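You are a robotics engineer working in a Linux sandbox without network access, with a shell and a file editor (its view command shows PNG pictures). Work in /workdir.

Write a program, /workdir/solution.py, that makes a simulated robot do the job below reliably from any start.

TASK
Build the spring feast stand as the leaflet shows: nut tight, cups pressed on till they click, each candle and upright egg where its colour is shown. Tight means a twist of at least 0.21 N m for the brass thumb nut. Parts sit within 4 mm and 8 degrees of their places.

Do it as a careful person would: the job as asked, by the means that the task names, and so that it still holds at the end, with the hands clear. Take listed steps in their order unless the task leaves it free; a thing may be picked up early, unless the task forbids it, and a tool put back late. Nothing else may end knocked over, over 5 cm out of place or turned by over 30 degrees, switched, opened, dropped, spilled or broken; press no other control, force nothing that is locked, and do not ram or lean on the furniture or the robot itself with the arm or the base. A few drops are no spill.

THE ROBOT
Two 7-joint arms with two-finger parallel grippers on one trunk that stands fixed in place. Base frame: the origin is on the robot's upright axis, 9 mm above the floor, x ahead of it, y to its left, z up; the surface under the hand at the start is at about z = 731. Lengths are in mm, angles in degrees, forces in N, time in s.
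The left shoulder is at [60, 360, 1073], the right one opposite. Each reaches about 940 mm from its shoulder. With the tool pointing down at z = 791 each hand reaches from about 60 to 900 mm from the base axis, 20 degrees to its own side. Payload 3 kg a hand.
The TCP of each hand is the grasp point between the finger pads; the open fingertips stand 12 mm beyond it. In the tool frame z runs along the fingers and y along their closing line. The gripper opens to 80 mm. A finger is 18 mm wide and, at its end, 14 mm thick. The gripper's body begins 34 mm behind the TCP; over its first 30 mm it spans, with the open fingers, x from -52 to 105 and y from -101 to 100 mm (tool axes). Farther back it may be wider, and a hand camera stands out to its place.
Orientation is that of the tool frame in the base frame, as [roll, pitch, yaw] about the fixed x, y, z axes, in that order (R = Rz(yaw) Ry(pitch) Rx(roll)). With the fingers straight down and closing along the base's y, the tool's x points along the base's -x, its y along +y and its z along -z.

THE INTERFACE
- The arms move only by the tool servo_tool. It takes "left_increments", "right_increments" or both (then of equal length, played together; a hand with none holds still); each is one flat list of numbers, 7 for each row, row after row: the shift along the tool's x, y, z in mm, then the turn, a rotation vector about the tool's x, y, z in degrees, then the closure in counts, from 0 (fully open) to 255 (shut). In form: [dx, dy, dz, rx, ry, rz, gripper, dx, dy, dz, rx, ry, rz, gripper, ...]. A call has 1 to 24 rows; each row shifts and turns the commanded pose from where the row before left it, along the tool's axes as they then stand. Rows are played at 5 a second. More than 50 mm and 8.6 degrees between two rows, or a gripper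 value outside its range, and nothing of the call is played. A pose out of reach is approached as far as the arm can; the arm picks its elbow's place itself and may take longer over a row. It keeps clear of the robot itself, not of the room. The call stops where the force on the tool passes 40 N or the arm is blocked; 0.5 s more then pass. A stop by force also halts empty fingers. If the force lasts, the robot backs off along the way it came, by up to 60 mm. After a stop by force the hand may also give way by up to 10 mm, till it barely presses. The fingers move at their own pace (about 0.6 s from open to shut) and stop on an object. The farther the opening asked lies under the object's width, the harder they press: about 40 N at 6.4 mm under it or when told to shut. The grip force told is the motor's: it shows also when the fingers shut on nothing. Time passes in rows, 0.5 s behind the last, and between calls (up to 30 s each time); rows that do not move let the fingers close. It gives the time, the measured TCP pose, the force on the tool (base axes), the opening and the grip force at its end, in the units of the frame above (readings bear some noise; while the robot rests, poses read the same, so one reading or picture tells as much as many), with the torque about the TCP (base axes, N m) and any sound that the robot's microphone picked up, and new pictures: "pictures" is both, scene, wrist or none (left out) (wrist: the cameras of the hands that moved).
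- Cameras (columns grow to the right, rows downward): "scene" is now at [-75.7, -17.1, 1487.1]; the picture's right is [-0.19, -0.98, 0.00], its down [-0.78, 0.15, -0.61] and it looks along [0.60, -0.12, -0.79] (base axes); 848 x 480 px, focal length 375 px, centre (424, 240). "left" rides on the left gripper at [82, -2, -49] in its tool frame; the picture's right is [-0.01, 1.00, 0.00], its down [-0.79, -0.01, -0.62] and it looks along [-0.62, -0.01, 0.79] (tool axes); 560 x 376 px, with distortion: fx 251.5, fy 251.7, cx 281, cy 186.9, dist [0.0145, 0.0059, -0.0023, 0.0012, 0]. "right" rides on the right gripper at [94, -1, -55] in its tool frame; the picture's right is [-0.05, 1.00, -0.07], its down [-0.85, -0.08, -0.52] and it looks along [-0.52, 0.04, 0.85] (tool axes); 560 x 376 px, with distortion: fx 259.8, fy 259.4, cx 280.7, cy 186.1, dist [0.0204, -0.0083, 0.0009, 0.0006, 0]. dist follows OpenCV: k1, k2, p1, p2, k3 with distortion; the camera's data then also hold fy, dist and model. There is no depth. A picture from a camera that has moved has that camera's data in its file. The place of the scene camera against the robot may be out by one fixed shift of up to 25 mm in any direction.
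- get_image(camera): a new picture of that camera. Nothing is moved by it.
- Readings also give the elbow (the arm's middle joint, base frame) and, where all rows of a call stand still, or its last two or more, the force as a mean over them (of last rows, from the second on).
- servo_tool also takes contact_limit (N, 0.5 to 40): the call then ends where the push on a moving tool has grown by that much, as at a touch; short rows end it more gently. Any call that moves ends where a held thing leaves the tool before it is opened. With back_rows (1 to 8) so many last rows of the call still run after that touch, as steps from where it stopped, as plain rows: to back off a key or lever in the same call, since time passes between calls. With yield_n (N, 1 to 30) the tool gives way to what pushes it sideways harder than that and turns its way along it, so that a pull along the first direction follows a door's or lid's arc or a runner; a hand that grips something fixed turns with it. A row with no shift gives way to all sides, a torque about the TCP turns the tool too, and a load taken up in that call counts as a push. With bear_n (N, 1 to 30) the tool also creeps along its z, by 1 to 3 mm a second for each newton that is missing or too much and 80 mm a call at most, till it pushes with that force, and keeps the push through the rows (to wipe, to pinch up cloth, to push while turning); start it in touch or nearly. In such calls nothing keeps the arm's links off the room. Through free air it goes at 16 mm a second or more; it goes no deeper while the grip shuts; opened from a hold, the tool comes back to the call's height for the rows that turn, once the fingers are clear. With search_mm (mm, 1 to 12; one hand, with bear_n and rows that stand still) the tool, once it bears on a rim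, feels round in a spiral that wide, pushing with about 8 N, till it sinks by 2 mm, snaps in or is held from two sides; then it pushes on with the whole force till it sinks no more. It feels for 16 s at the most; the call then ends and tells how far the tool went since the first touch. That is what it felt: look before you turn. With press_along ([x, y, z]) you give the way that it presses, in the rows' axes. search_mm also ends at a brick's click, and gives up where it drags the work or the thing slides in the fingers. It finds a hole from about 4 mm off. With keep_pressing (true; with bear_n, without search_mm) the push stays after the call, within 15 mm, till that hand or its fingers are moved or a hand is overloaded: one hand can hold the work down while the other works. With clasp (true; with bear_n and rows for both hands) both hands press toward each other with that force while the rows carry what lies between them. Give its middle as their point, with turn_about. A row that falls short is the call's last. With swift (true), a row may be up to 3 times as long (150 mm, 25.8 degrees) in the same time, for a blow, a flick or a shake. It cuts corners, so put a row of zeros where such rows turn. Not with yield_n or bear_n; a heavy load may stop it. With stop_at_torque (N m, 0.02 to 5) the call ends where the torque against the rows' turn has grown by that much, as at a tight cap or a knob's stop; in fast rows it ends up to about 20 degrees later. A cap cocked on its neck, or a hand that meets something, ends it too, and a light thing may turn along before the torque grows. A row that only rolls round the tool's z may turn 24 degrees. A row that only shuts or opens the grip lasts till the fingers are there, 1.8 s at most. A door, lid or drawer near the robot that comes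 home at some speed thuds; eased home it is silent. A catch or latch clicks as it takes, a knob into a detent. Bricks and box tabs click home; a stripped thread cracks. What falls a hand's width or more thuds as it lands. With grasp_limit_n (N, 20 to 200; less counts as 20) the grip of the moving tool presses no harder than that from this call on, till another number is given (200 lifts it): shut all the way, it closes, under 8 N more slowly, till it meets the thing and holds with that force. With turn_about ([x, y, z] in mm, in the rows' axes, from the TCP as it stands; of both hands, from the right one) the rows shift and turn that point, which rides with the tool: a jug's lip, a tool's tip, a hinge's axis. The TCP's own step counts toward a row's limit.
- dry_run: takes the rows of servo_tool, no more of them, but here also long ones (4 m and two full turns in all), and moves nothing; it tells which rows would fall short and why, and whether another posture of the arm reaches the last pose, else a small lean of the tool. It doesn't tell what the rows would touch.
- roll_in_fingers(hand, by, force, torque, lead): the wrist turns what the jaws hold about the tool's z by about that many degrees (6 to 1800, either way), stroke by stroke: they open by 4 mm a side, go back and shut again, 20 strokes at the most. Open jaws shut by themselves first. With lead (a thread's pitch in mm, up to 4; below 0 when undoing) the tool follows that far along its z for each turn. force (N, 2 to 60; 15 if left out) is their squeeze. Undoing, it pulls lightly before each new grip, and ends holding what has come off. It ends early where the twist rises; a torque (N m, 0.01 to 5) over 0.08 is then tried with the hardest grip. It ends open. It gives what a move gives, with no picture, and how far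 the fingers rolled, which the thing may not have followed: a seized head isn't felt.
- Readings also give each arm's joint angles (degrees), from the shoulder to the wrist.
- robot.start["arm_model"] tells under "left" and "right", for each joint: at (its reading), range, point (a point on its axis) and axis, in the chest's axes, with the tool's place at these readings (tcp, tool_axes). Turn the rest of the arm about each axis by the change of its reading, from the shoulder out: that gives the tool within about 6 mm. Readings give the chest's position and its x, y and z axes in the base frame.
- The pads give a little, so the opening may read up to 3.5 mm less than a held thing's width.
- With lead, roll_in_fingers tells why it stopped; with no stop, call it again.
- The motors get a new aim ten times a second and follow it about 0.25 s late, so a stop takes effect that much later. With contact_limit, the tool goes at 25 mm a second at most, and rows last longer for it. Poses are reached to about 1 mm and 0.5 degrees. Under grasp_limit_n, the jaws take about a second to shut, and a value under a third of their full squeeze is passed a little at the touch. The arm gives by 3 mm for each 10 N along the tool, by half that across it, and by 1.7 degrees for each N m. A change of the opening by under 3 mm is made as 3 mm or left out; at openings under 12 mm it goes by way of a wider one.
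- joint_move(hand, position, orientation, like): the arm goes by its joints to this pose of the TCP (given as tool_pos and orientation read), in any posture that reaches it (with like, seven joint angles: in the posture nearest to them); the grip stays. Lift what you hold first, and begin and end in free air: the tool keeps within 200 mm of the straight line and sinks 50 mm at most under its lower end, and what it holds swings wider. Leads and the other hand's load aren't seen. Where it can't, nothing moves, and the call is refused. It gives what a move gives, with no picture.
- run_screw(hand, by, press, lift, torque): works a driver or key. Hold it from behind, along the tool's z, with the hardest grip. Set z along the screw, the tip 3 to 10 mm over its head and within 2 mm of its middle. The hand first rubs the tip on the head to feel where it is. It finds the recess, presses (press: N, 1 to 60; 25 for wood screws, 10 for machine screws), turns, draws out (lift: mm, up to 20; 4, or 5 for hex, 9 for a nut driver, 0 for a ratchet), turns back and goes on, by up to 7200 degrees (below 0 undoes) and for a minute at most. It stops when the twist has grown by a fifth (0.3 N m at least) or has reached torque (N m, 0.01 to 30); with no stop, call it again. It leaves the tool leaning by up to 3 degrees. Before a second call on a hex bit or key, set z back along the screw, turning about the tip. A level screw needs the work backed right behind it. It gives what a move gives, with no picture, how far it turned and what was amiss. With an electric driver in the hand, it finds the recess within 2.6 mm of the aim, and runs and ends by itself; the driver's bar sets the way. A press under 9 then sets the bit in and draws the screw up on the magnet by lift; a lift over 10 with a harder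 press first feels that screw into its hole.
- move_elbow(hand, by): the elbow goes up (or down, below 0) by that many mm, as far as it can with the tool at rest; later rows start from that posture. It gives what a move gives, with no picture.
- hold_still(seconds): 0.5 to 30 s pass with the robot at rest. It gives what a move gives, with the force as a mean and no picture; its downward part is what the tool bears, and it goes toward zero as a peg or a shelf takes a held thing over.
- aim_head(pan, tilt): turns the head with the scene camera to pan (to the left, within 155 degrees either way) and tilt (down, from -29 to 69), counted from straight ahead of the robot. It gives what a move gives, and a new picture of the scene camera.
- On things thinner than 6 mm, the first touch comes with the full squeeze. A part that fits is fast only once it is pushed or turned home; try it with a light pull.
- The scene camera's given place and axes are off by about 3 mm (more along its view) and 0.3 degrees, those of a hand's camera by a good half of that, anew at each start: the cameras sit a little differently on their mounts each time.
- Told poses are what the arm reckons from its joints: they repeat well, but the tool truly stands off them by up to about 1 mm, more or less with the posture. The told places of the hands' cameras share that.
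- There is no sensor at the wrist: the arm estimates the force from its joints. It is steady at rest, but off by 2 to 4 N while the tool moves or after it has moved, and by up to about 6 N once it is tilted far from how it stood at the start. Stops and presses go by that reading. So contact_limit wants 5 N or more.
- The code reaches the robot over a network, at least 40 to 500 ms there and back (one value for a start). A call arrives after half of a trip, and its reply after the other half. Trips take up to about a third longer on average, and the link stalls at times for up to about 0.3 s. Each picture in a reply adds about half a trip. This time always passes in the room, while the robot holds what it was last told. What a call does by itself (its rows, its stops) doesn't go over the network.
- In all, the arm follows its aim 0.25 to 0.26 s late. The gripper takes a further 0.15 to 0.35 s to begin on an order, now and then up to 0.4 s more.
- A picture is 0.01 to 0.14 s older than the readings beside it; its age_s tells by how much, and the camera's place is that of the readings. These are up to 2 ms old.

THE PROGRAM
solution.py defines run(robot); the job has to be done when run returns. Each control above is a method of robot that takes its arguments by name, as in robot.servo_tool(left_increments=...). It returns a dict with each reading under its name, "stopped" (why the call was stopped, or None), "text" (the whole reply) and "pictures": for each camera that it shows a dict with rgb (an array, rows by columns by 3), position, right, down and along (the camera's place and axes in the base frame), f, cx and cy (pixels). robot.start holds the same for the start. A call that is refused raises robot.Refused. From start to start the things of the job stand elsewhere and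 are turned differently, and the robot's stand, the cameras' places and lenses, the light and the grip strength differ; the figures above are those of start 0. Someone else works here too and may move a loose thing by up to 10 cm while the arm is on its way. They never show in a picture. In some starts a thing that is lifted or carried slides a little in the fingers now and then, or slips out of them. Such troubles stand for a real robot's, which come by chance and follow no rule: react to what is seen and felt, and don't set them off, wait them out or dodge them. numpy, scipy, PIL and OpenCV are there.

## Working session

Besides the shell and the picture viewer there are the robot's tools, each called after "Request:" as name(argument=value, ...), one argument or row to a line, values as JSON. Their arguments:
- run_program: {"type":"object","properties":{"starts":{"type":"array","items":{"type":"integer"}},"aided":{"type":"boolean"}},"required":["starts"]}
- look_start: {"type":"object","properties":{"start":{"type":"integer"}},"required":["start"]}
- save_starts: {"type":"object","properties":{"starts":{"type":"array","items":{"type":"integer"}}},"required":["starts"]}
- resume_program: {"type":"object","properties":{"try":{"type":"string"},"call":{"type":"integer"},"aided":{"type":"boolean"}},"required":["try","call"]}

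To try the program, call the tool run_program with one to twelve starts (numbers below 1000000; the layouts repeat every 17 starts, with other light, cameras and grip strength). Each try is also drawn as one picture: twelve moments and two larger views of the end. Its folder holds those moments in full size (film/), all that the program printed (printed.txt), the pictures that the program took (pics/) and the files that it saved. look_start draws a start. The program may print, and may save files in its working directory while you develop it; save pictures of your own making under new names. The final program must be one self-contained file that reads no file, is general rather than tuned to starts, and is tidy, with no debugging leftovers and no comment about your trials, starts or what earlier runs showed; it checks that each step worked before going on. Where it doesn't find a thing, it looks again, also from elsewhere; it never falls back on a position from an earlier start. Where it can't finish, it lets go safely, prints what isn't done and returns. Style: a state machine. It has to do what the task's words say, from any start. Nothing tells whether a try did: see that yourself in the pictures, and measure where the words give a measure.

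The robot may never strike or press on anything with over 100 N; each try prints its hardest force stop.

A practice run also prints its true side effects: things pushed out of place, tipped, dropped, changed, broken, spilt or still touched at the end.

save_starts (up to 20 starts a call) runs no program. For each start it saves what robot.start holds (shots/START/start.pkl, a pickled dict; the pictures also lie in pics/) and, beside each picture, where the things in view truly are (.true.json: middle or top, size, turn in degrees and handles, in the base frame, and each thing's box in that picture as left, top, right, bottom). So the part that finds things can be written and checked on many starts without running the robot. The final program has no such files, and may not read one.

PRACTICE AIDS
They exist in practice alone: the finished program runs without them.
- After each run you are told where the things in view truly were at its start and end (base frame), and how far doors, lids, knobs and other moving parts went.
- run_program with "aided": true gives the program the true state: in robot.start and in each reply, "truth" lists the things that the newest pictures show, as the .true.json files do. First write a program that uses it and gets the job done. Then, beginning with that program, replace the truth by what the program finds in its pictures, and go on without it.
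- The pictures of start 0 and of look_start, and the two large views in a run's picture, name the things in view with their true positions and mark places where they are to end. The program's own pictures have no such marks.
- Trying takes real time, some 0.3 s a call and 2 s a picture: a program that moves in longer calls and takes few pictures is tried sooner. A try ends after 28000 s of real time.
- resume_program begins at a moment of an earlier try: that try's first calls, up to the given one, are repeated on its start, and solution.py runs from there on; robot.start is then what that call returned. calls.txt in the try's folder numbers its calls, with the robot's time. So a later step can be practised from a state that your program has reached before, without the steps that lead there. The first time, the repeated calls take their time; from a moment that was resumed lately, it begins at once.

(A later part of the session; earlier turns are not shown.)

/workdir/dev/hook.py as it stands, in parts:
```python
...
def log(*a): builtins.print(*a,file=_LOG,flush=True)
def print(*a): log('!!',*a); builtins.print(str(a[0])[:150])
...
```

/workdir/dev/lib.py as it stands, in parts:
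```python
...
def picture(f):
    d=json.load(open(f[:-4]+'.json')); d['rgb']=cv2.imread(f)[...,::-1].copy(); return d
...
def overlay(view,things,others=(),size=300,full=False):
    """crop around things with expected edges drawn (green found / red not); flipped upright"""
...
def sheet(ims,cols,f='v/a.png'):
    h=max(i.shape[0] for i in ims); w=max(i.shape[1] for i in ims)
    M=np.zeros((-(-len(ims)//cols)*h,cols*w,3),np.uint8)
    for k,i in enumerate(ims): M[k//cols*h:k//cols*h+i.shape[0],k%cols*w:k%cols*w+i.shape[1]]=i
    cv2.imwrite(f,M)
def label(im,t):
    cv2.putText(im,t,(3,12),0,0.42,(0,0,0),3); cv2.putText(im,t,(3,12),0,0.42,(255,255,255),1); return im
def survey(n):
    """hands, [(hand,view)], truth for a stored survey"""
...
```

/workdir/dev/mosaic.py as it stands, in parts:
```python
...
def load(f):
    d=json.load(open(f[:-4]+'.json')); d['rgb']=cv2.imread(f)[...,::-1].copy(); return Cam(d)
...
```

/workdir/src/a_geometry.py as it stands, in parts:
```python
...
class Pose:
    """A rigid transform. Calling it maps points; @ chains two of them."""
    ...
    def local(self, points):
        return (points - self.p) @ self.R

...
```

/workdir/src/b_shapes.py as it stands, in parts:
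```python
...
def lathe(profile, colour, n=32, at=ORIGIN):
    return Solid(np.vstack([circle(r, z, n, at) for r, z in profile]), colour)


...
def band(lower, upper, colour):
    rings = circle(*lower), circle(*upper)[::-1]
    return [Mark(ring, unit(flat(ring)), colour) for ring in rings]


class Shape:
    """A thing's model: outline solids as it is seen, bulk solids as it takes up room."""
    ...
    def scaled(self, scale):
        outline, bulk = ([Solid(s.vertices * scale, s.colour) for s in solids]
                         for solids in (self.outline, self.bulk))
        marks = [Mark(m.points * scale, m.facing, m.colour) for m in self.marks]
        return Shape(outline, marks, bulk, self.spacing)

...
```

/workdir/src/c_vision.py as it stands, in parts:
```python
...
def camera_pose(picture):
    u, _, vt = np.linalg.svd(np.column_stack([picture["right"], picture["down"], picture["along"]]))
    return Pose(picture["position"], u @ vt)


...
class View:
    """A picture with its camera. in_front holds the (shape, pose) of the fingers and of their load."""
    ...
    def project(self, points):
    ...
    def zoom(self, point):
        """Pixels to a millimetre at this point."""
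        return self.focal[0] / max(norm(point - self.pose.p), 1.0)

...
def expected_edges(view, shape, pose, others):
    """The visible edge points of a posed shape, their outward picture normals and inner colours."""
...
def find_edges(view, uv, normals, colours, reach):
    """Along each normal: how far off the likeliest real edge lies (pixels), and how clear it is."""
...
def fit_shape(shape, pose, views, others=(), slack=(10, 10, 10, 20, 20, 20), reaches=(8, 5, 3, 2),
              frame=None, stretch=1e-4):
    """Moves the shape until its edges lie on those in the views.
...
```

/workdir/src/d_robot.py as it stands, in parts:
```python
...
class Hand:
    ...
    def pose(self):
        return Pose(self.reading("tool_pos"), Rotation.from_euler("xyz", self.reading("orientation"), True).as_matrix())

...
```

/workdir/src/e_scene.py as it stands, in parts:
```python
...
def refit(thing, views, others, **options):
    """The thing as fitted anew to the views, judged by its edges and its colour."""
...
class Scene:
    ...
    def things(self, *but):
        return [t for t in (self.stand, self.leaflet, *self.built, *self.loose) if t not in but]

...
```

```bash
cd /workdir && cat runs/016_start13/printed.txt; ls runs/016_start13 | tail -22 | tr '\n' ' '; echo; grep -v '^   #' runs/016_start13/log.txt | cut -c1-170
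```

```text
verify (blue candle): the stand is not where it was
state0491_choose.pkl state0491_locate.pkl state0503_align.pkl state0513_choose.pkl state0513_locate.pkl state0524_align.pkl state0534_recover.pkl state0536_choose.pkl state0540_choose.pkl state0544_choose.pkl state0548_choose.pkl state0552_choose.pkl state0556_choose.pkl state0560_choose.pkl state0564_choose.pkl state0568_choose.pkl state0572_choose.pkl state0576_choose.pkl state0580_choose.pkl state0584_choose.pkl state0588_choose.pkl state0592_choose.pkl 
CHOOSE arm #244 t409
LOCATE dish #244 t409
  = dish (475.3 324.0 766.6) tilt 0.0 q 0.82 err(0.3 0.0 -0.4) truetilt 0 dyaw 0 | cost 10 lean 12 spin -8
PICK dish #248 t418
  fit0 r49 [251] d (-0.6 -0.0 0.1) rot (0.4 -0.1 -0.3) sup 0.79 len 1031
ALIGN dish #254 t429
  fit1 r140 [256, 258] d (0.6 -0.3 0.0) rot (-0.0 -0.0 -0.1) sup 0.75 len 992
  fit2 r31 [256, 258] d (-0.2 0.2 0.0) rot (-0.0 -0.0 -0.0) sup 0.56 len 87
  fit3 r49 [258] d (-1.6 -0.9 -0.0) rot (-0.0 0.9 0.1) sup 0.62 len 1024
  = dish (562.0 -142.5 949.5) tilt 23.2 q 0.82 err(-2.0 1.5 -1.5) truetilt 22 dyaw -0 | cost 7 lean 13 spin -30
INSERT dish #258 t440
RELEASE dish #261 t452
VERIFY dish #264 t456
  fit4 r140 [265] d (0.0 -0.2 0.0) rot (0.0 -0.0 0.1) sup 0.69 len 612
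  fit5 r49 [265] d (-0.0 0.5 -0.0) rot (-0.1 -0.1 -0.6) sup 0.91 len 679
  = dish (551.1 -120.5 863.7) tilt 0.1 q 0.82 err(0.1 -0.5 -0.3) truetilt 0 dyaw -0 | cost 7 lean 13 spin -30
CHOOSE dish #265 t457
LOCATE nut #265 t457
  = nut (618.1 49.8 760.1) tilt 0.0 q 0.94 err(67.1 169.8 -79.9) truetilt 0 dyaw 0 | cost 16 lean 0 spin -82
PICK nut #270 t470
  fit6 r16 [273] d (-0.4 0.9 -0.0) rot (0.7 0.1 0.5) sup 0.89 len 262
ALIGN nut #276 t481
  fit7 r140 [278, 280] d (0.0 0.4 0.0) rot (-0.0 -0.0 0.4) sup 0.76 len 952
  fit8 r31 [278, 280] d (0.1 -0.0 -0.0) rot (0.0 0.0 0.0) sup 0.33 len 69
  fit9 r16 [280] d (0.2 -0.1 0.0) rot (0.0 0.1 0.0) sup 0.98 len 207
  = nut (527.6 -170.3 927.4) tilt 0.3 q 0.94 err(-23.4 -50.3 87.4) truetilt 0 dyaw 0 | cost 11 lean 0 spin -25
INSERT nut #280 t492
TIGHTEN nut #283 t499
RELEASE nut #388 t934
VERIFY nut #390 t937
  fit10 r140 [391] d (0.2 -0.6 0.0) rot (-0.0 -0.0 -0.2) sup 0.68 len 560
  fit11 r16 [391] d (0.6 1.2 -0.0) rot (0.4 0.1 -0.0) sup 0.80 len 152
  = nut (550.8 -119.9 871.5) tilt 0.5 q 0.94 err(-0.2 1.1 32.5) truetilt 0 dyaw -0 | cost 11 lean 0 spin -25
CHOOSE nut #391 t937
LOCATE cup #391 t938
  = cup (325.0 -621.3 758.9) tilt 0.0 q 0.92  | cost 0 lean 0 spin -22
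PICK cup #397 t953
  fit12 r20 [400] d (-0.1 0.5 -0.0) rot (-0.1 -0.3 0.1) sup 0.95 len 337
ALIGN cup #403 t962
  fit13 r140 [405, 407] d (0.7 0.2 0.0) rot (0.0 0.0 -0.9) sup 0.92 len 868
  fit14 r48 [405, 407] d (-0.1 0.0 0.0) rot (0.0 1.4 3.2) sup 0.86 len 458
  fit15 r20 [407] d (0.8 -0.2 -0.0) rot (-0.1 0.1 -0.0) sup 0.70 len 313
  = cup (661.0 -187.7 919.4) tilt 1.3 q 0.92  | cost 0 lean 2 spin 18
INSERT cup #407 t973
PRESS cup #410 t980
RELEASE cup #414 t994
VERIFY cup #417 t1003
  fit16 r140 [418] d (-0.4 0.1 0.0) rot (-0.0 -0.0 0.4) sup 0.93 len 352
  fit17 r20 [418] d (-1.2 0.7 -0.0) rot (-0.0 0.6 0.1) sup 0.84 len 313
  = cup (646.2 -131.8 874.8) tilt 2.6 q 0.92  | cost 0 lean 2 spin 18
CHOOSE cup #418 t1004
LOCATE cup #418 t1005
  = cup (437.1 -327.1 767.2) tilt 0.0 q 0.78  | cost 0 lean 0 spin 2
PICK cup #423 t1011
  fit18 r20 [426] d (0.1 0.1 0.0) rot (-0.1 0.0 -0.3) sup 0.85 len 331
ALIGN cup #429 t1019
  fit19 r140 [431, 433] d (-0.1 0.1 0.0) rot (-0.0 0.0 -0.5) sup 0.68 len 1620
  fit20 r48 [431, 433] d (-0.1 0.0 0.0) rot (0.0 -1.3 0.2) sup 0.79 len 220
  fit21 r20 [433] d (-0.4 -0.2 -0.0) rot (0.0 -0.1 -0.0) sup 0.65 len 296
  = cup (437.9 -56.4 915.3) tilt 2.8 q 0.78  | cost 1 lean 1 spin 15
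INSERT cup #433 t1027
PRESS cup #436 t1034
RELEASE cup #439 t1045
VERIFY cup #441 t1051
  fit22 r140 [442] d (0.3 -0.3 0.0) rot (-0.0 0.0 -1.5) sup 0.78 len 780
  fit23 r20 [442] d (-0.0 -0.0 0.0) rot (0.1 -0.1 0.0) sup 0.19 len 177
  = cup (455.2 -106.9 875.4) tilt 1.6 q 0.78  | cost 1 lean 1 spin 15
CHOOSE cup #442 t1051
LOCATE cup #442 t1052
  = cup (334.0 -224.9 759.1) tilt 0.0 q 0.77  | cost 23 lean 12 spin 11
PICK cup #447 t1066
  fit24 r20 [450] d (-0.2 -0.3 -0.0) rot (0.1 -0.2 -0.2) sup 0.98 len 338
ALIGN cup #453 t1078
  fit25 r140 [455, 457] d (-0.4 0.2 -0.0) rot (0.0 -0.0 2.1) sup 0.68 len 1492
  fit26 r48 [455, 457] d (0.2 -0.0 0.0) rot (0.0 -0.1 -1.0) sup 0.77 len 343
  fit27 r20 [457] d (0.8 0.7 -0.0) rot (0.0 -0.4 0.0) sup 0.78 len 292
  = cup (561.2 -269.4 913.3) tilt 1.5 q 0.77  | cost 1 lean 12 spin 13
INSERT cup #457 t1086
PRESS cup #460 t1093
RELEASE cup #464 t1107
VERIFY cup #466 t1111
  fit28 r140 [467] d (0.1 -0.1 -0.0) rot (0.0 -0.0 -0.4) sup 0.72 len 684
  fit29 r20 [467] d (-0.2 -1.1 -0.0) rot (0.3 -0.1 0.3) sup 0.74 len 307
  = cup (538.8 -216.5 875.9) tilt 1.6 q 0.77  | cost 1 lean 12 spin 13
CHOOSE cup #467 t1112
LOCATE cup #467 t1112
  = cup (558.7 -597.0 758.6) tilt 0.0 q 0.89  | cost 3 lean 0 spin -63
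PICK cup #471 t1117
  fit30 r20 [474] d (-0.6 0.5 0.0) rot (0.1 0.1 0.0) sup 0.96 len 335
ALIGN cup #477 t1127
  fit31 r140 [479, 481] d (0.2 0.4 -0.0) rot (0.0 0.0 2.5) sup 0.88 len 672
  fit32 r48 [479, 481] d (-0.1 0.0 -0.0) rot (0.0 0.2 -5.4) sup 0.76 len 472
  fit33 r20 [481] d (0.3 -0.8 -0.0) rot (0.1 0.0 -0.0) sup 0.66 len 302
  = cup (541.7 30.2 913.3) tilt 3.0 q 0.89  | cost 1 lean 3 spin 17
INSERT cup #481 t1136
PRESS cup #484 t1144
RELEASE cup #488 t1161
VERIFY cup #490 t1168
  fit34 r140 [491] d (0.4 0.1 -0.0) rot (0.0 0.0 -2.5) sup 0.65 len 372
  fit35 r20 [491] d (-0.6 -2.5 0.0) rot (1.3 -0.2 0.1) sup 0.19 len 293
  = cup (570.5 -25.2 875.2) tilt 3.0 q 0.89  | cost 1 lean 3 spin 17
CHOOSE cup #491 t1169
LOCATE pot #491 t1169
  = pot (370.6 -63.8 788.1) tilt 0.0 q 0.63 err(0.6 0.2 0.1) truetilt 0 dyaw -0 | cost 0 lean 0 spin -32
PICK pot #497 t1181
  fit36 r52 [500] d (-0.7 0.4 0.0) rot (0.0 -0.1 -0.2) sup 0.65 len 1009
ALIGN pot #503 t1191
  fit37 r140 [505, 507] d (-1.1 -1.0 0.0) rot (0.0 -0.0 -2.5) sup 0.75 len 360
  fit38 r52 [507] d (1.1 0.4 -0.0) rot (0.1 -0.5 0.0) sup 0.45 len 1192
  = pot (597.5 -83.5 956.4) tilt 20.5 q 0.63 err(-0.5 -0.5 -0.6) truetilt 20 dyaw -0 | cost 0 lean 1 spin -29
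INSERT pot #507 t1199
RELEASE pot #510 t1205
VERIFY pot #512 t1208
  fit39 r140 [513] d (0.4 0.7 0.0) rot (-0.0 0.0 3.0) sup 0.53 len 328
  fit40 r52 [513] d (-1.1 -0.8 -0.0) rot (-0.5 -0.1 0.5) sup 0.11 len 1020
  = pot (549.8 -121.5 932.9) tilt 0.4 q 0.63 err(-0.2 1.5 24.9) truetilt 0 dyaw -0 | cost 0 lean 1 spin -29
CHOOSE pot #513 t1208
LOCATE blue candle #513 t1208
  = blue candle (589.3 -363.0 794.8) tilt 0.0 q 0.79 err(0.3 -0.0 -1.2) truetilt 0 dyaw 0 | cost 2 lean 0 spin 43
PICK blue candle #518 t1217
  fit41 r43 [521] d (0.5 -0.2 -0.0) rot (0.0 -0.3 -0.3) sup 0.83 len 242
ALIGN blue candle #524 t1227
  fit42 r140 [526, 528] d (-5.5 10.5 -0.0) rot (0.0 0.0 -4.2) sup 0.54 len 372
  fit43 r20 [526, 528] d (-0.3 1.0 -1.1) rot (0.0 -0.1 -0.0) sup 0.09 len 1290
  fit44 r43 [528] d (-0.8 -0.1 -0.0) rot (-0.0 -0.0 0.0) sup 0.79 len 280
  = blue candle (717.0 -182.3 952.4) tilt 2.9 q 0.79 err(0.0 0.7 -1.6) truetilt 3 dyaw -0 | cost 1 lean 1 spin 28
INSERT blue candle #528 t1238
RELEASE blue candle #531 t1249
VERIFY blue candle #533 t1252
  fit45 r140 [534] d (-1.3 2.9 0.0) rot (0.0 0.0 -2.1) sup 0.25 len 312
  fit46 r140 [534] d (-8.2 2.5 -0.0) rot (-0.0 0.0 3.5) sup 0.30 len 316
!! verify (blue candle): the stand is not where it was
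RECOVER blue candle #534 t1253
CHOOSE blue candle #536 t1255
SEARCH blue candle #536 t1255
CHOOSE blue candle #540 t1297
SEARCH blue candle #540 t1297
CHOOSE blue candle #544 t1350
SEARCH blue candle #544 t1350
CHOOSE blue candle #548 t1404
SEARCH blue candle #548 t1404
CHOOSE blue candle #552 t1458
SEARCH blue candle #552 t1458
CHOOSE blue candle #556 t1512
SEARCH blue candle #556 t1512
CHOOSE blue candle #560 t1564
SEARCH blue candle #560 t1564
CHOOSE blue candle #564 t1620
SEARCH blue candle #564 t1620
CHOOSE blue candle #568 t1675
SEARCH blue candle #568 t1675
CHOOSE blue candle #572 t1721
SEARCH blue candle #572 t1721
CHOOSE blue candle #576 t1771
SEARCH blue candle #576 t1771
CHOOSE blue candle #580 t1823
SEARCH blue candle #580 t1823
CHOOSE blue candle #584 t1873
SEARCH blue candle #584 t1873
CHOOSE blue candle #588 t1919
SEARCH blue candle #588 t1919
CHOOSE blue candle #592 t1965
SEARCH blue candle #592 t1965
```

```bash
cd /workdir && L=runs/016_start13/log.txt; tail -5 $L | cut -c1-200; echo; sed -n '/^INSERT dish/,/^VERIFY dish/p' $L | cut -c1-200;  sed -n '/^INSERT nut/,/^VERIFY nut/p' $L | grep -v "servo 1 \|servo 4 " | cut -c1-220 | awk 'NR<14 || NR%4==0 || NR>40'; sed -n '/^ALIGN pot/,/^VERIFY pot/p' $L | cut -c1-200; free -m
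```

```text
   #590 pic
   #591 r servo 9 (599.7 -234.9 966.3) F(0 3 1) M -0.29 w 39.6 j3 -3 j7 -72 
   #592 pic
CHOOSE blue candle #592 t1965
SEARCH blue candle #592 t1965

INSERT dish #258 t440
   #259 l servo 5 (526.7 -158.1 927.3) F(-2 0 -2) M -0.1 w 2.6 j3 37 j7 41 
   #260 l servo 3 (526.2 -158.6 911.9) F(-2 -1 -2) M -0.01 w 2.6 j3 36 j7 42 
   #261 l servo 15 contac=6.5 (526.5 -158.7 878.0) F(-4 -0 1) M -0.18 w 2.6 j3 35 j7 43 
RELEASE dish #261 t452
   #262 l servo 1 (526.6 -158.7 878.1) F(-3 -1 -0) M -0.21 w 2.6 j3 35 j7 43 
   #263 l servo 1 (526.6 -158.6 878.0) F(-3 -1 -1) M -0.22 w 13.7 j3 35 j7 43 
   #264 l servo 6 (521.7 -166.0 917.6) F(-3 -2 -2) M -0.29 w 13.7 j3 38 j7 42 
VERIFY dish #264 t456
INSERT nut #280 t492
   #282 l servo 3 (551.7 -120.3 900.4) F(-1 -2 -2) M 0.05 w 26.6 j3 32 j7 33 
   #283 l servo 9 contac=6.5 (551.2 -120.6 888.6) F(-0 -1 -2) M 0.01 w 26.6 j3 31 j7 34 {'stopped': 'stopped in row 7 (left hand): the force on the too'}
TIGHTEN nut #283 t499
   #284 l servo 24 bear_n=6 stop_a=0.5 (550.2 -119.8 887.8) F(-5 2 4) M -0.02 w 26.6 j3 58 j7 -154 
   #287 l servo 24 (552.9 -121.3 887.1) F(-2 -1 -3) M 0.04 w 38.9 j3 32 j7 4 
   #290 l servo 24 bear_n=12.0 stop_a=0.5 (551.4 -120.6 885.6) F(-6 6 10) M -0.11 w 27.4 j3 54 j7 -155 
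   #294 l servo 24 (552.7 -120.9 884.3) F(-1 -0 -1) M -0.03 w 38.1 j3 27 j7 2 
   #297 l servo 24 bear_n=12.0 stop_a=0.5 (552.6 -121.8 883.3) F(-5 4 14) M 0.05 w 27.0 j3 52 j7 -156 
   #298 l servo 2 (552.6 -121.8 883.3) F(-3 1 4) M 0.03 w 27.0 j3 52 j7 -156 
   #301 l servo 24 (551.8 -120.7 882.9) F(-2 0 -0) M -0.06 w 38.1 j3 24 j7 2 
   #304 l servo 24 bear_n=12.0 stop_a=0.5 (553.6 -122.4 880.9) F(4 -3 12) M -0.09 w 26.6 j3 50 j7 -157 
   #305 l servo 2 (553.5 -122.3 880.9) F(4 -6 5) M -0.01 w 26.6 j3 50 j7 -156 
   #312 l servo 2 (552.1 -121.0 879.0) F(4 -6 5) M 0.08 w 27.4 j3 48 j7 -157 
   #326 l servo 24 bear_n=12.0 stop_a=0.5 (550.3 -120.0 880.7) F(-7 5 12) M -0.13 w 26.6 j3 46 j7 -158 
   #337 l servo 24 (551.8 -121.1 881.9) F(-2 0 -1) M -0.03 w 38.9 j3 16 j7 -2 
   #352 l servo 24 (552.7 -121.6 881.6) F(-2 -1 -2) M -0.03 w 38.9 j3 15 j7 -2 
   #364 l servo 2 (553.2 -122.0 877.6) F(2 -7 4) M -0.04 w 27.4 j3 44 j7 -158 
   #378 l servo 24 bear_n=12.0 stop_a=0.5 (552.0 -120.9 877.7) F(-0 -4 12) M 0.13 w 27.4 j3 44 j7 -158 
   #387 l servo 24 bear_n=12.0 stop_a=0.5 (551.8 -122.6 877.7) F(-2 -0 1) M 0.09 w 27.0 j3 17 j7 -15 {'stopped': 'stopped in row 7 (left hand): the torque grew by t'}
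RELEASE nut #388 t934
   #390 l servo 6 (551.8 -122.3 918.8) F(-1 0 -1) M -0.28 w 38.9 j3 18 j7 -16 
VERIFY nut #390 t937
ALIGN pot #503 t1191
   #504 l servo 13 (535.3 -174.6 978.0) F(-2 -1 -3) M -0.14 w 52.9 j3 25 j7 39 
   #505 pic
   #506 l servo 5 (591.4 -79.1 977.2) F(-1 -1 -2) M 0.09 w 52.9 j3 27 j7 28 
   #507 pic
  fit37 r140 [505, 507] d (-1.1 -1.0 0.0) rot (0.0 -0.0 -2.5) sup 0.75 len 360
  fit38 r52 [507] d (1.1 0.4 -0.0) rot (0.1 -0.5 0.0) sup 0.45 len 1192
  = pot (597.5 -83.5 956.4) tilt 20.5 q 0.63 err(-0.5 -0.5 -0.6) truetilt 20 dyaw -0 | cost 0 lean 1 spin -29
INSERT pot #507 t1199
   #508 l servo 5 (552.4 -122.6 978.2) F(-2 -1 -2) M -0.11 w 52.9 j3 30 j7 26 
   #509 l servo 3 (553.1 -122.3 962.6) F(-3 -0 -1) M 0.08 w 52.9 j3 30 j7 26 
   #510 l servo 10 contac=6.5 (552.7 -122.7 938.3) F(-1 0 -2) M -0.04 w 52.9 j3 29 j7 27 
RELEASE pot #510 t1205
   #511 l servo 1 (552.8 -122.7 938.4) F(-1 0 -1) M -0.04 w 62.9 j3 29 j7 27 
   #512 l servo 6 (552.7 -122.6 978.6) F(-1 -0 -2) M -0.16 w 62.9 j3 30 j7 26 
VERIFY pot #512 t1208
               total        used        free      shared  buff/cache   available
Mem:            3984         265        3771          13         141        3718
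Swap:              0           0           0
```

```bash
cd /workdir
cat >> dev/lib.py <<'E'
class _Un(pickle.Unpickler):
    def persistent_load(s,n): return globals()[n]
def unp(f): return _Un(open(f,'rb')).load()
def revive(v,run):
    f=glob.glob(f'/workdir/runs/{run}/pics/{v.n:03d}_*.png'); v.raw=cv2.imread(f[0])[...,::-1].copy(); return v
def fits(run):
    F=unp(f'/workdir/runs/{run}/fits.pkl')
    for f in F:
        for v in f[2]:
            if v.n: revive(v,run)
    return F
E
cat > dev/sf.py <<'E'
# usage: sf.py run size fitnumbers...
exec(open('/workdir/dev/lib.py').read())
run=sys.argv[1]; F=fits(run); size=int(sys.argv[2]); ims=[]
for k in map(int,sys.argv[3:]):
    s,p,vs,o,a,kw,f=F[k]
    for v in vs: ims.append(label(overlay(v,[(s,f.pose)],o,size),f'fit{k} #{v.n} {f.support:.2f}'))
sheet(ims,min(len(ims),1200//size))
E
ls runs/015_start13/pics | sed -n '1,12p' | tr '\n' ' '; grep -v '^   #' runs/015_start13/log.txt | sed -n '1,62p' | grep "fit\|LOCATE" | cut -c1-120
```

```text
000_left.json 000_left.png 000_right.json 000_right.png 000_scene.json 000_scene.png 007_left.json 007_left.png 009_left.json 009_left.png 012_left.json 012_left.png   fit0 r34 [23] d (1.0 1.3 2.3) rot (-1.2 0.1 0.0) sup 0.94 len 277
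  fit1 r34 [23] d (1.0 1.3 2.3) rot (-1.2 0.1 0.0) sup 0.94 len 277
  fit2 r139 [25, 27, 29] d (-0.2 -0.2 -0.6) rot (-0.0 -0.0 -0.0) sup 0.94 len 5276
LOCATE red egg #29 t50
LOCATE red egg #37 t64
  fit3 r27 [45] d (-0.0 -0.2 -0.0) rot (0.1 -0.8 -0.4) sup 0.46 len 371
  fit4 r140 [51, 53] d (-0.3 0.1 -0.0) rot (-0.0 0.0 0.0) sup 0.95 len 2972
  fit5 r27 [53] d (0.1 -1.7 0.0) rot (0.0 -0.5 0.0) sup 0.32 len 521
  fit6 r140 [59] d (0.0 0.1 -0.0) rot (0.0 0.0 -0.0) sup 0.79 len 1472
  fit7 r27 [59] d (0.0 -0.2 0.0) rot (0.0 -0.4 -0.1) sup 0.49 len 390
LOCATE blue egg #59 t106
  fit8 r27 [68] d (0.4 -0.1 -0.0) rot (-0.3 0.0 -0.7) sup 0.50 len 310
  fit9 r140 [74, 76] d (0.2 0.7 -0.0) rot (-0.0 0.0 0.1) sup 0.94 len 2984
  fit10 r27 [76] d (-0.2 -0.7 -0.0) rot (0.0 -0.5 -0.0) sup 0.42 len 518
  fit11 r140 [84] d (0.1 -0.0 -0.0) rot (-0.0 -0.0 -0.2) sup 0.83 len 1324
  fit12 r27 [84] d (0.6 0.3 0.0) rot (-0.6 -0.2 -0.1) sup 0.53 len 363
LOCATE green egg #84 t154
  fit13 r27 [92] d (0.0 0.0 -0.0) rot (0.3 -0.6 -0.2) sup 0.49 len 388
  fit14 r140 [97, 99] d (0.2 -0.6 -0.0) rot (0.0 -0.0 0.1) sup 0.90 len 2584
  fit15 r27 [99] d (1.2 -0.4 0.0) rot (-0.0 -0.1 -0.0) sup 0.31 len 534
  fit16 r140 [111] d (0.2 -0.1 -0.0) rot (-0.0 -0.0 0.1) sup 0.66 len 1032
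  fit17 r27 [111] d (-0.6 -0.4 -0.0) rot (0.3 -0.5 0.1) sup 0.32 len 382
LOCATE yellow egg #111 t202
  fit18 r27 [118] d (0.5 0.4 -0.0) rot (-0.2 -0.5 -0.5) sup 0.69 len 253
```

```bash
cd /workdir && python3 dev/sf.py 015_start13 300 3 5 7 8 10 13 15 20 2>&1 | tail -3
```

```text
  File "<string>", line 51, in fits
  File "<string>", line 46, in revive
IndexError: list index out of range
```

View /workdir/v/a.png

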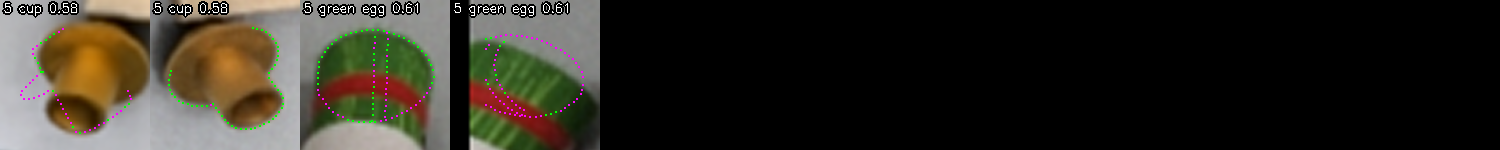

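```bash
cd /workdir && ls runs/015_start13/pics/*.png | xargs -n1 basename | tr '\n' ' '; grep -c pic runs/015_start13/log.txt;  grep pic runs/015_start13/log.txt | tr -d ' pic\n'; du -sh runs/015_start13; df -h /workdir | tail -1
```

```text
000_left.png 000_right.png 000_scene.png 007_left.png 009_left.png 012_left.png 014_left.png 016_right.png 019_right.png 021_right.png 023_right.png 027_right.png 030_right.png 032_right.png 035_right.png 037_right.png 040_right.png 048_right.png 050_right.png 056_right.png 064_right.png 066_right.png 074_right.png 078_right.png 080_right.png 085_right.png 093_right.png 095_right.png 104_right.png 108_right.png 110_right.png 114_right.png 120_right.png 122_right.png 135_right.png 137_right.png 140_right.png 143_right.png 149_right.png 151_right.png 158_right.png 162_left.png 164_left.png 168_left.png 173_left.png 176_left.png 190_left.png 192_left.png 194_left.png 198_left.png 203_left.png 205_left.png 212_left.png 214_left.png 216_left.png 219_left.png 225_left.png 227_left.png 234_left.png 237_left.png 239_left.png 242_left.png 249_left.png 251_left.png 257_left.png 261_left.png 263_left.png 267_left.png 273_left.png 275_left.png 281_left.png 69
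#6#8#10#12#14#16#18#20#23#25#27#29#31#33!!k(redegg):nofreewayforthehand#39#41#45#51#53#59#62#64#68#74#76#84#87#89#92#97#99#111#113#115#118#123#125#131#135#137#140#145#147#160#162#164#167#172#174#180#182#184#187#192#194#201#203#205#208#214#216#222#225#227#231#236#238#24445M	runs/015_start13
/dev/vda        252G  1.9G   80G   3% /
```

```bash
cd /workdir && python3 - <<'E'
s=open('dev/lib.py').read()
s=s.replace("""    f=glob.glob(f'/workdir/runs/{run}/pics/{v.n:03d}_*.png'); v.raw=cv2.imread(f[0])[...,::-1].copy(); return v""","""    v.raw=cv2.imread(picfile(run,v.n))[...,::-1].copy(); return v
def picfile(run,n):
    import re
    ns=[int(x) for x in re.findall(r'#(\\d+) pic',open(f'/workdir/runs/{run}/log.txt').read())]
    fs=sorted((f for f in glob.glob(f'/workdir/runs/{run}/pics/*.png') if '/000_' not in f),key=lambda f:int(os.path.basename(f).split('_')[0]))
    return fs[ns.index(n)-len(ns)]""")
open('dev/lib.py','w').write(s)
E
python3 dev/sf.py 015_start13 300 3 5 7 8 10 13 15 20 2>&1 | tail -3
```

```text
(no output)
```

View /workdir/v/a.png

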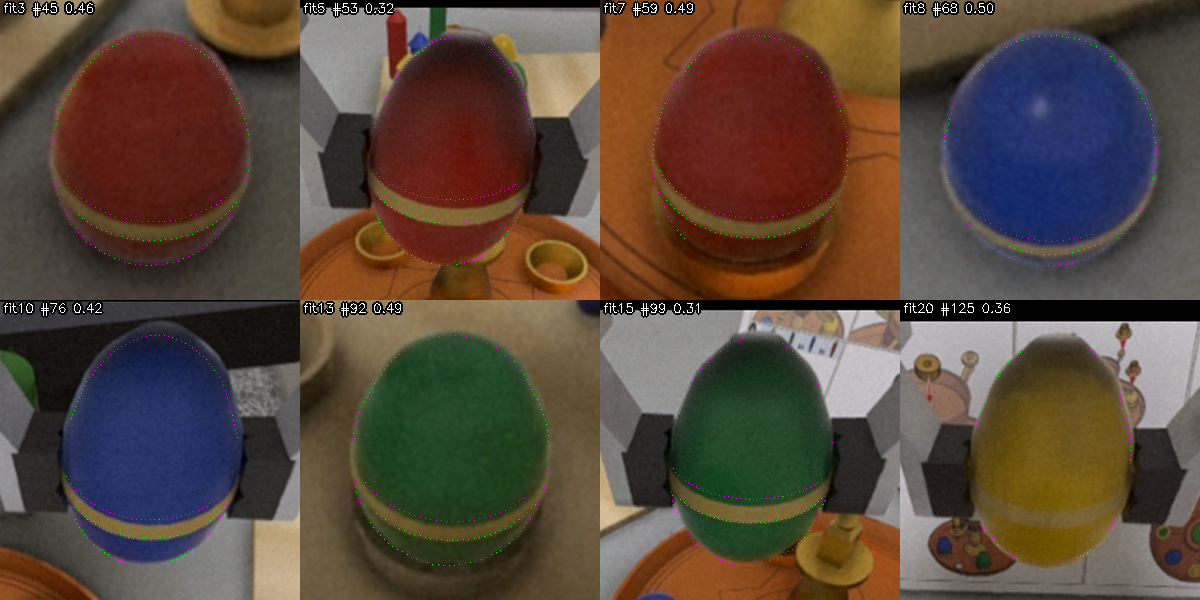

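```bash
cd /workdir && cat >> dev/lib.py <<'E'
def runview(run,n,B):
    f=picfile(run,n); p=picture(f); h=[h for h in B.hands if h.name in f][0]
    tool=camera_pose(p)@h.told_mount.inverse; v=View(p,tool@h.mount,h.tone); v.n=n; return v
E
cat > /tmp/egg.py <<'E'
exec(open('/workdir/dev/lib.py').read())
run='015_start13'; B=unp(f'/workdir/runs/{run}/state0029_choose.pkl'); sc=B.scene; print(sc.scale,sc.z)
tr=pickle.load(open('/workdir/runs/014_start13/survey.pkl','rb'))[2]
tr=tr.values() if isinstance(tr,dict) else tr
for t in tr:
    if 'egg' in t['name']: print(t['name'],t['centre'],t['size'])
sets={'red':[31,33,39,41,45],'blue':[62,64,68],'green':[87,89,92],'yellow':[113,115,118]}
V={c:[runview(run,n,B) for n in ns] for c,ns in sets.items()}
T={c:[t for t in sc.loose if str(t)==c+' egg'][0] for c in sets}
for c in sets:
    t=refit(T[c],V[c],sc.things(T[c]),slack=(5,5,3,.001,.001,1)); print(c,t.pose.p,t.centre,t.quality)
    rows=[]
    for v in V[c]:
        P,n,col=expected_edges(v,t.shape,t.pose,sc.things(T[c])); off,cl=find_edges(v,v.project(P),n,col,4)
        L=t.pose.local(P)/sc.scale
        rows+=[(l[2],o/v.zoom(p),k=='light') for l,o,p,k,w in zip(L,off,P,col,cl) if w>0.5]
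    r=np.array(rows)
    print('  out',[ (z,round(float(np.median(r[m,1])),1)) for z in range(2,54,4) for m in [(abs(r[:,0]-z)<2)&(r[:,2]==0)] if m.sum()>3])
    print('  band',[ (z,round(float(np.median(r[m,1])),1)) for z in (24.6,30.2) for m in [(abs(r[:,0]-z)<2)&(r[:,2]==1)] if m.sum()>3])
E
python3 /tmp/egg.py
```

```text
1.017402507418083 745.4735750639243
red wooden egg [490.0, -609.0, 770.0] [40.0, 40.0, 52.0]
blue wooden egg [308.0, -497.0, 770.0] [40.0, 40.0, 52.0]
green wooden egg [503.0, -388.0, 781.0] [40.0, 40.0, 52.0]
yellow wooden egg [508.0, -457.0, 781.0] [40.0, 40.0, 52.0]
red [ 489.4  -609.12  744.36] [ 489.4  -609.12  770.56] 0.5362012919242395
  out [(6, -1.7), (10, -1.7), (14, -1.6), (18, -1.9), (22, -1.1), (26, -0.6), (30, -0.9), (34, -0.4), (38, -0.1), (42, 0.1), (46, 0.3)]
  band [(24.6, 0.2), (30.2, -1.2)]
blue [ 307.81 -497.37  743.2 ] [ 307.81 -497.37  769.4 ] 0.5875048094440303
  out [(14, -2.4), (18, -1.9), (22, -1.1), (26, -0.8), (30, -0.3), (34, -0.3), (38, 0.1), (42, 0.3)]
  band [(24.6, 0.0), (30.2, -0.7)]
green [ 503.03 -388.54  755.06] [ 503.03 -388.54  781.25] 0.5596330207398047
  out [(6, -1.4), (10, -1.2), (14, -1.2), (18, -1.8), (22, -1.2), (26, -0.8), (30, -0.6), (34, 0.0), (38, -0.1), (42, 0.3), (46, 0.5)]
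  band [(24.6, 0.3), (30.2, -1.5)]
yellow [ 508.04 -456.47  754.67] [ 508.04 -456.47  780.87] 0.7114509710327342
  out [(6, -0.9), (10, -0.2), (14, -0.6), (18, -0.6), (22, -0.9), (26, -0.8), (30, -0.4), (34, -0.2), (38, -0.3), (42, -0.1), (46, -0.0)]
  band []
```

```bash
cd /workdir && python3 - <<'E'
s=open('/tmp/egg.py').read().split('for c in sets:\n')[0]
exec(s)
def mk(c,q):
    R,zw,Ht,Hb,pt,b0,b1,rb=q
    up=[(R*np.cos(a)**pt,zw+Ht*np.sin(a)) for a in np.radians([0,12,24,36,48,60,72,84])]
    lo=[(R*np.cos(a),zw-Hb*np.sin(a)) for a in np.radians([15,30,45,60,75])]
    marks=[] if c=='yellow' else band((rb,b0),(rb-.4,b1),'light')
    return Shape([lathe(up+lo,c,24)],marks).scaled(sc.scale),up,lo
Z0={'red':744,'blue':744,'green':754.8,'yellow':754.8}
def res(q,pr=0):
    tot=0
    for c in sets:
        sh=mk(c,q)[0]; f=fit_shape(sh,Pose([*T[c].pose.p[:2],Z0[c]]),V[c][-3:],(),(3,3,.01,.001,.001,1),(3,2))
        e=[]
        for v in V[c][-3:]:
            P,n,col=expected_edges(v,sh,f.pose,()); off,cl=find_edges(v,v.project(P),n,col,4); e+=list(np.exp(-(off/1.3)**2)*cl)
        tot+=np.mean(e)
        if pr: print(c,f.pose.p,f.support,f.length)
    return -tot
q=np.array([18.5,23,28.8,21.5,1.15,24.6,29,18.8]); print(res(q,1))
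r=minimize(res,q,method='Nelder-Mead',options={'maxfev':260,'initial_simplex':q+np.eye(9,8)*[.4,1.5,.7,1,.12,.5,.5,.4]}); print(r.x,r.fun); res(r.x,1); print(np.array(mk('red',r.x)[1]).T,np.array(mk('red',r.x)[2]).T)
E
```

```text
1.017402507418083 745.4735750639243
red wooden egg [490.0, -609.0, 770.0] [40.0, 40.0, 52.0]
blue wooden egg [308.0, -497.0, 770.0] [40.0, 40.0, 52.0]
green wooden egg [503.0, -388.0, 781.0] [40.0, 40.0, 52.0]
yellow wooden egg [508.0, -457.0, 781.0] [40.0, 40.0, 52.0]
red [ 488.47 -605.53  744.  ] 0.17351380880517547 949.9010296698726
blue [ 307.8  -497.38  744.  ] 0.5714662190732657 947.3478958101413
green [ 502.84 -388.58  754.8 ] 0.48896956934214353 1157.8839792180324
yellow [ 507.72 -456.62  754.8 ] 0.7611493532146302 730.6820743237926
-1.7211747243081175
[18.46 22.22 29.71 22.41  1.06 24.19 28.22 19.59] -2.2118492832222887
red [ 488.27 -604.87  744.  ] 0.1737853976206417 951.0700467156483
blue [ 308.09 -497.48  744.  ] 0.7534657959619282 938.643593916918
green [ 503.47 -388.5   754.8 ] 0.8283749666894072 1183.4492826350224
yellow [ 507.72 -456.61  754.8 ] 0.7819158926297384 739.3838534791398
[[18.46 18.03 16.77 14.73 12.04  8.83  5.29  1.67]
 [22.22 28.4  34.3  39.68 44.29 47.94 50.47 51.76]] [[17.83 15.99 13.05  9.23  4.78]
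 [16.42 11.01  6.37  2.81  0.57]]
```

```bash
cd /workdir && L=runs/016_start13/log.txt; sed -n '/#378 /,/#388 /p' $L | cut -c1-150; sed -n '/^INSERT cup/,/^RELEASE cup/p' $L | grep "contac\|bear" | cut -c1-170; sed -n '/^INSERT blue/,/^VERIFY/p' $L | cut -c1-150; grep -A4 "grasp_=" runs/015_start13/log.txt | grep "grasp_" | cut -c1-100 | awk '{print $5,$(NF-5),$(NF-4)}' | tr '\n' ';'
```

```text
   #378 l servo 24 bear_n=12.0 stop_a=0.5 (552.0 -120.9 877.7) F(-0 -4 12) M 0.13 w 27.4 j3 44 j7 -158 
   #379 l servo 2 (552.0 -120.9 877.7) F(3 -6 4) M -0.01 w 27.4 j3 44 j7 -158 
   #380 l servo 1 (551.3 -120.4 877.8) F(2 -5 1) M 0.0 w 27.4 j3 44 j7 -158 
   #381 l servo 1 (551.2 -120.2 877.8) F(2 -6 -1) M -0.1 w 27.4 j3 44 j7 -159 
   #382 l servo 1 (551.1 -120.2 877.7) F(-3 -1 -1) M -0.21 w 38.5 j3 44 j7 -159 
   #383 l servo 24 (549.9 -120.2 882.0) F(-3 -1 -1) M -0.15 w 38.5 j3 15 j7 -2 
   #384 l servo 4 (549.5 -120.6 882.2) F(-2 -1 -3) M 0.02 w 38.5 j3 10 j7 25 
   #385 l servo 1 grasp_=40 (549.8 -119.8 881.8) F(-1 -1 -3) M -0.13 w 27.0 j3 10 j7 25 
   #386 l servo 24 bear_n=12.0 stop_a=0.5 (551.7 -122.1 877.7) F(-1 -1 -0) M -0.05 w 26.6 j3 17 j7 -14 {'stopped': 'stopped in row 10 (left hand): the
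   #387 l servo 24 bear_n=12.0 stop_a=0.5 (551.8 -122.6 877.7) F(-2 -0 1) M 0.09 w 27.0 j3 17 j7 -15 {'stopped': 'stopped in row 7 (left hand): the to
   #388 l servo 1 (551.8 -122.6 877.7) F(-2 -1 -0) M 0.15 w 26.6 j3 17 j7 -15 
   #410 r servo 7 contac=6.5 (649.3 -130.8 884.7) F(0 1 4) M 0.04 w 20.7 j3 37 j7 20 
   #411 r servo 12 bear_n=28.0 (651.4 -130.6 876.2) F(3 2 28) M -0.09 w 20.0 j3 36 j7 20 {'heard': 'snap'}
   #436 r servo 7 contac=6.5 (454.6 -109.0 883.1) F(-1 2 2) M -0.15 w 21.5 j3 59 j7 33 
   #437 r servo 12 bear_n=28.0 (453.5 -107.6 876.3) F(-12 2 27) M -0.27 w 21.5 j3 56 j7 36 {'heard': 'snap'}
   #460 r servo 7 contac=6.5 (541.1 -215.9 888.3) F(-1 1 2) M -0.15 w 21.1 j3 28 j7 7 {'stopped': 'stopped in row 7 (right hand): the force on the to'}
   #461 r servo 12 bear_n=28.0 (541.5 -216.5 884.4) F(-5 -2 29) M -0.1 w 21.1 j3 28 j7 8 {'heard': 'snap'}
   #484 r servo 7 contac=6.5 (564.5 -22.5 881.9) F(-1 2 5) M -0.25 w 20.7 j3 9 j7 24 
   #485 r servo 12 bear_n=28.0 (566.4 -21.3 875.8) F(-3 0 27) M -0.23 w 20.4 j3 9 j7 25 {'heard': 'snap'}
INSERT blue candle #528 t1238
   #529 r servo 9 (664.5 -147.0 1130.3) F(-1 3 -1) M -0.17 w 19.6 j3 2 j7 12 
   #530 r servo 4 (663.9 -146.1 1108.7) F(-1 3 0) M -0.02 w 19.6 j3 3 j7 12 
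   #531 r servo 18 contac=6.5 (663.9 -146.5 1064.6) F(-0 3 1) M -0.16 w 19.6 j3 3 j7 12 
RELEASE blue candle #531 t1249
   #532 r servo 1 (663.8 -146.5 1064.7) F(-0 3 1) M -0.16 w 29.6 j3 3 j7 12 {'heard': 'thud, thud'}
   #533 r servo 6 (665.8 -145.8 1105.4) F(-0 2 -2) M -0.38 w 29.6 j3 3 j7 12 
VERIFY blue candle #533 t1252
grasp_=35 w 38.5;grasp_=35 w 38.5;grasp_=35 w 38.5;grasp_=35 w 38.9;grasp_=40 w 52.2;grasp_=40 w 4.4;grasp_=40 w 4.4;grasp_=40 w 4.4;grasp_=40 w 4.4;
```

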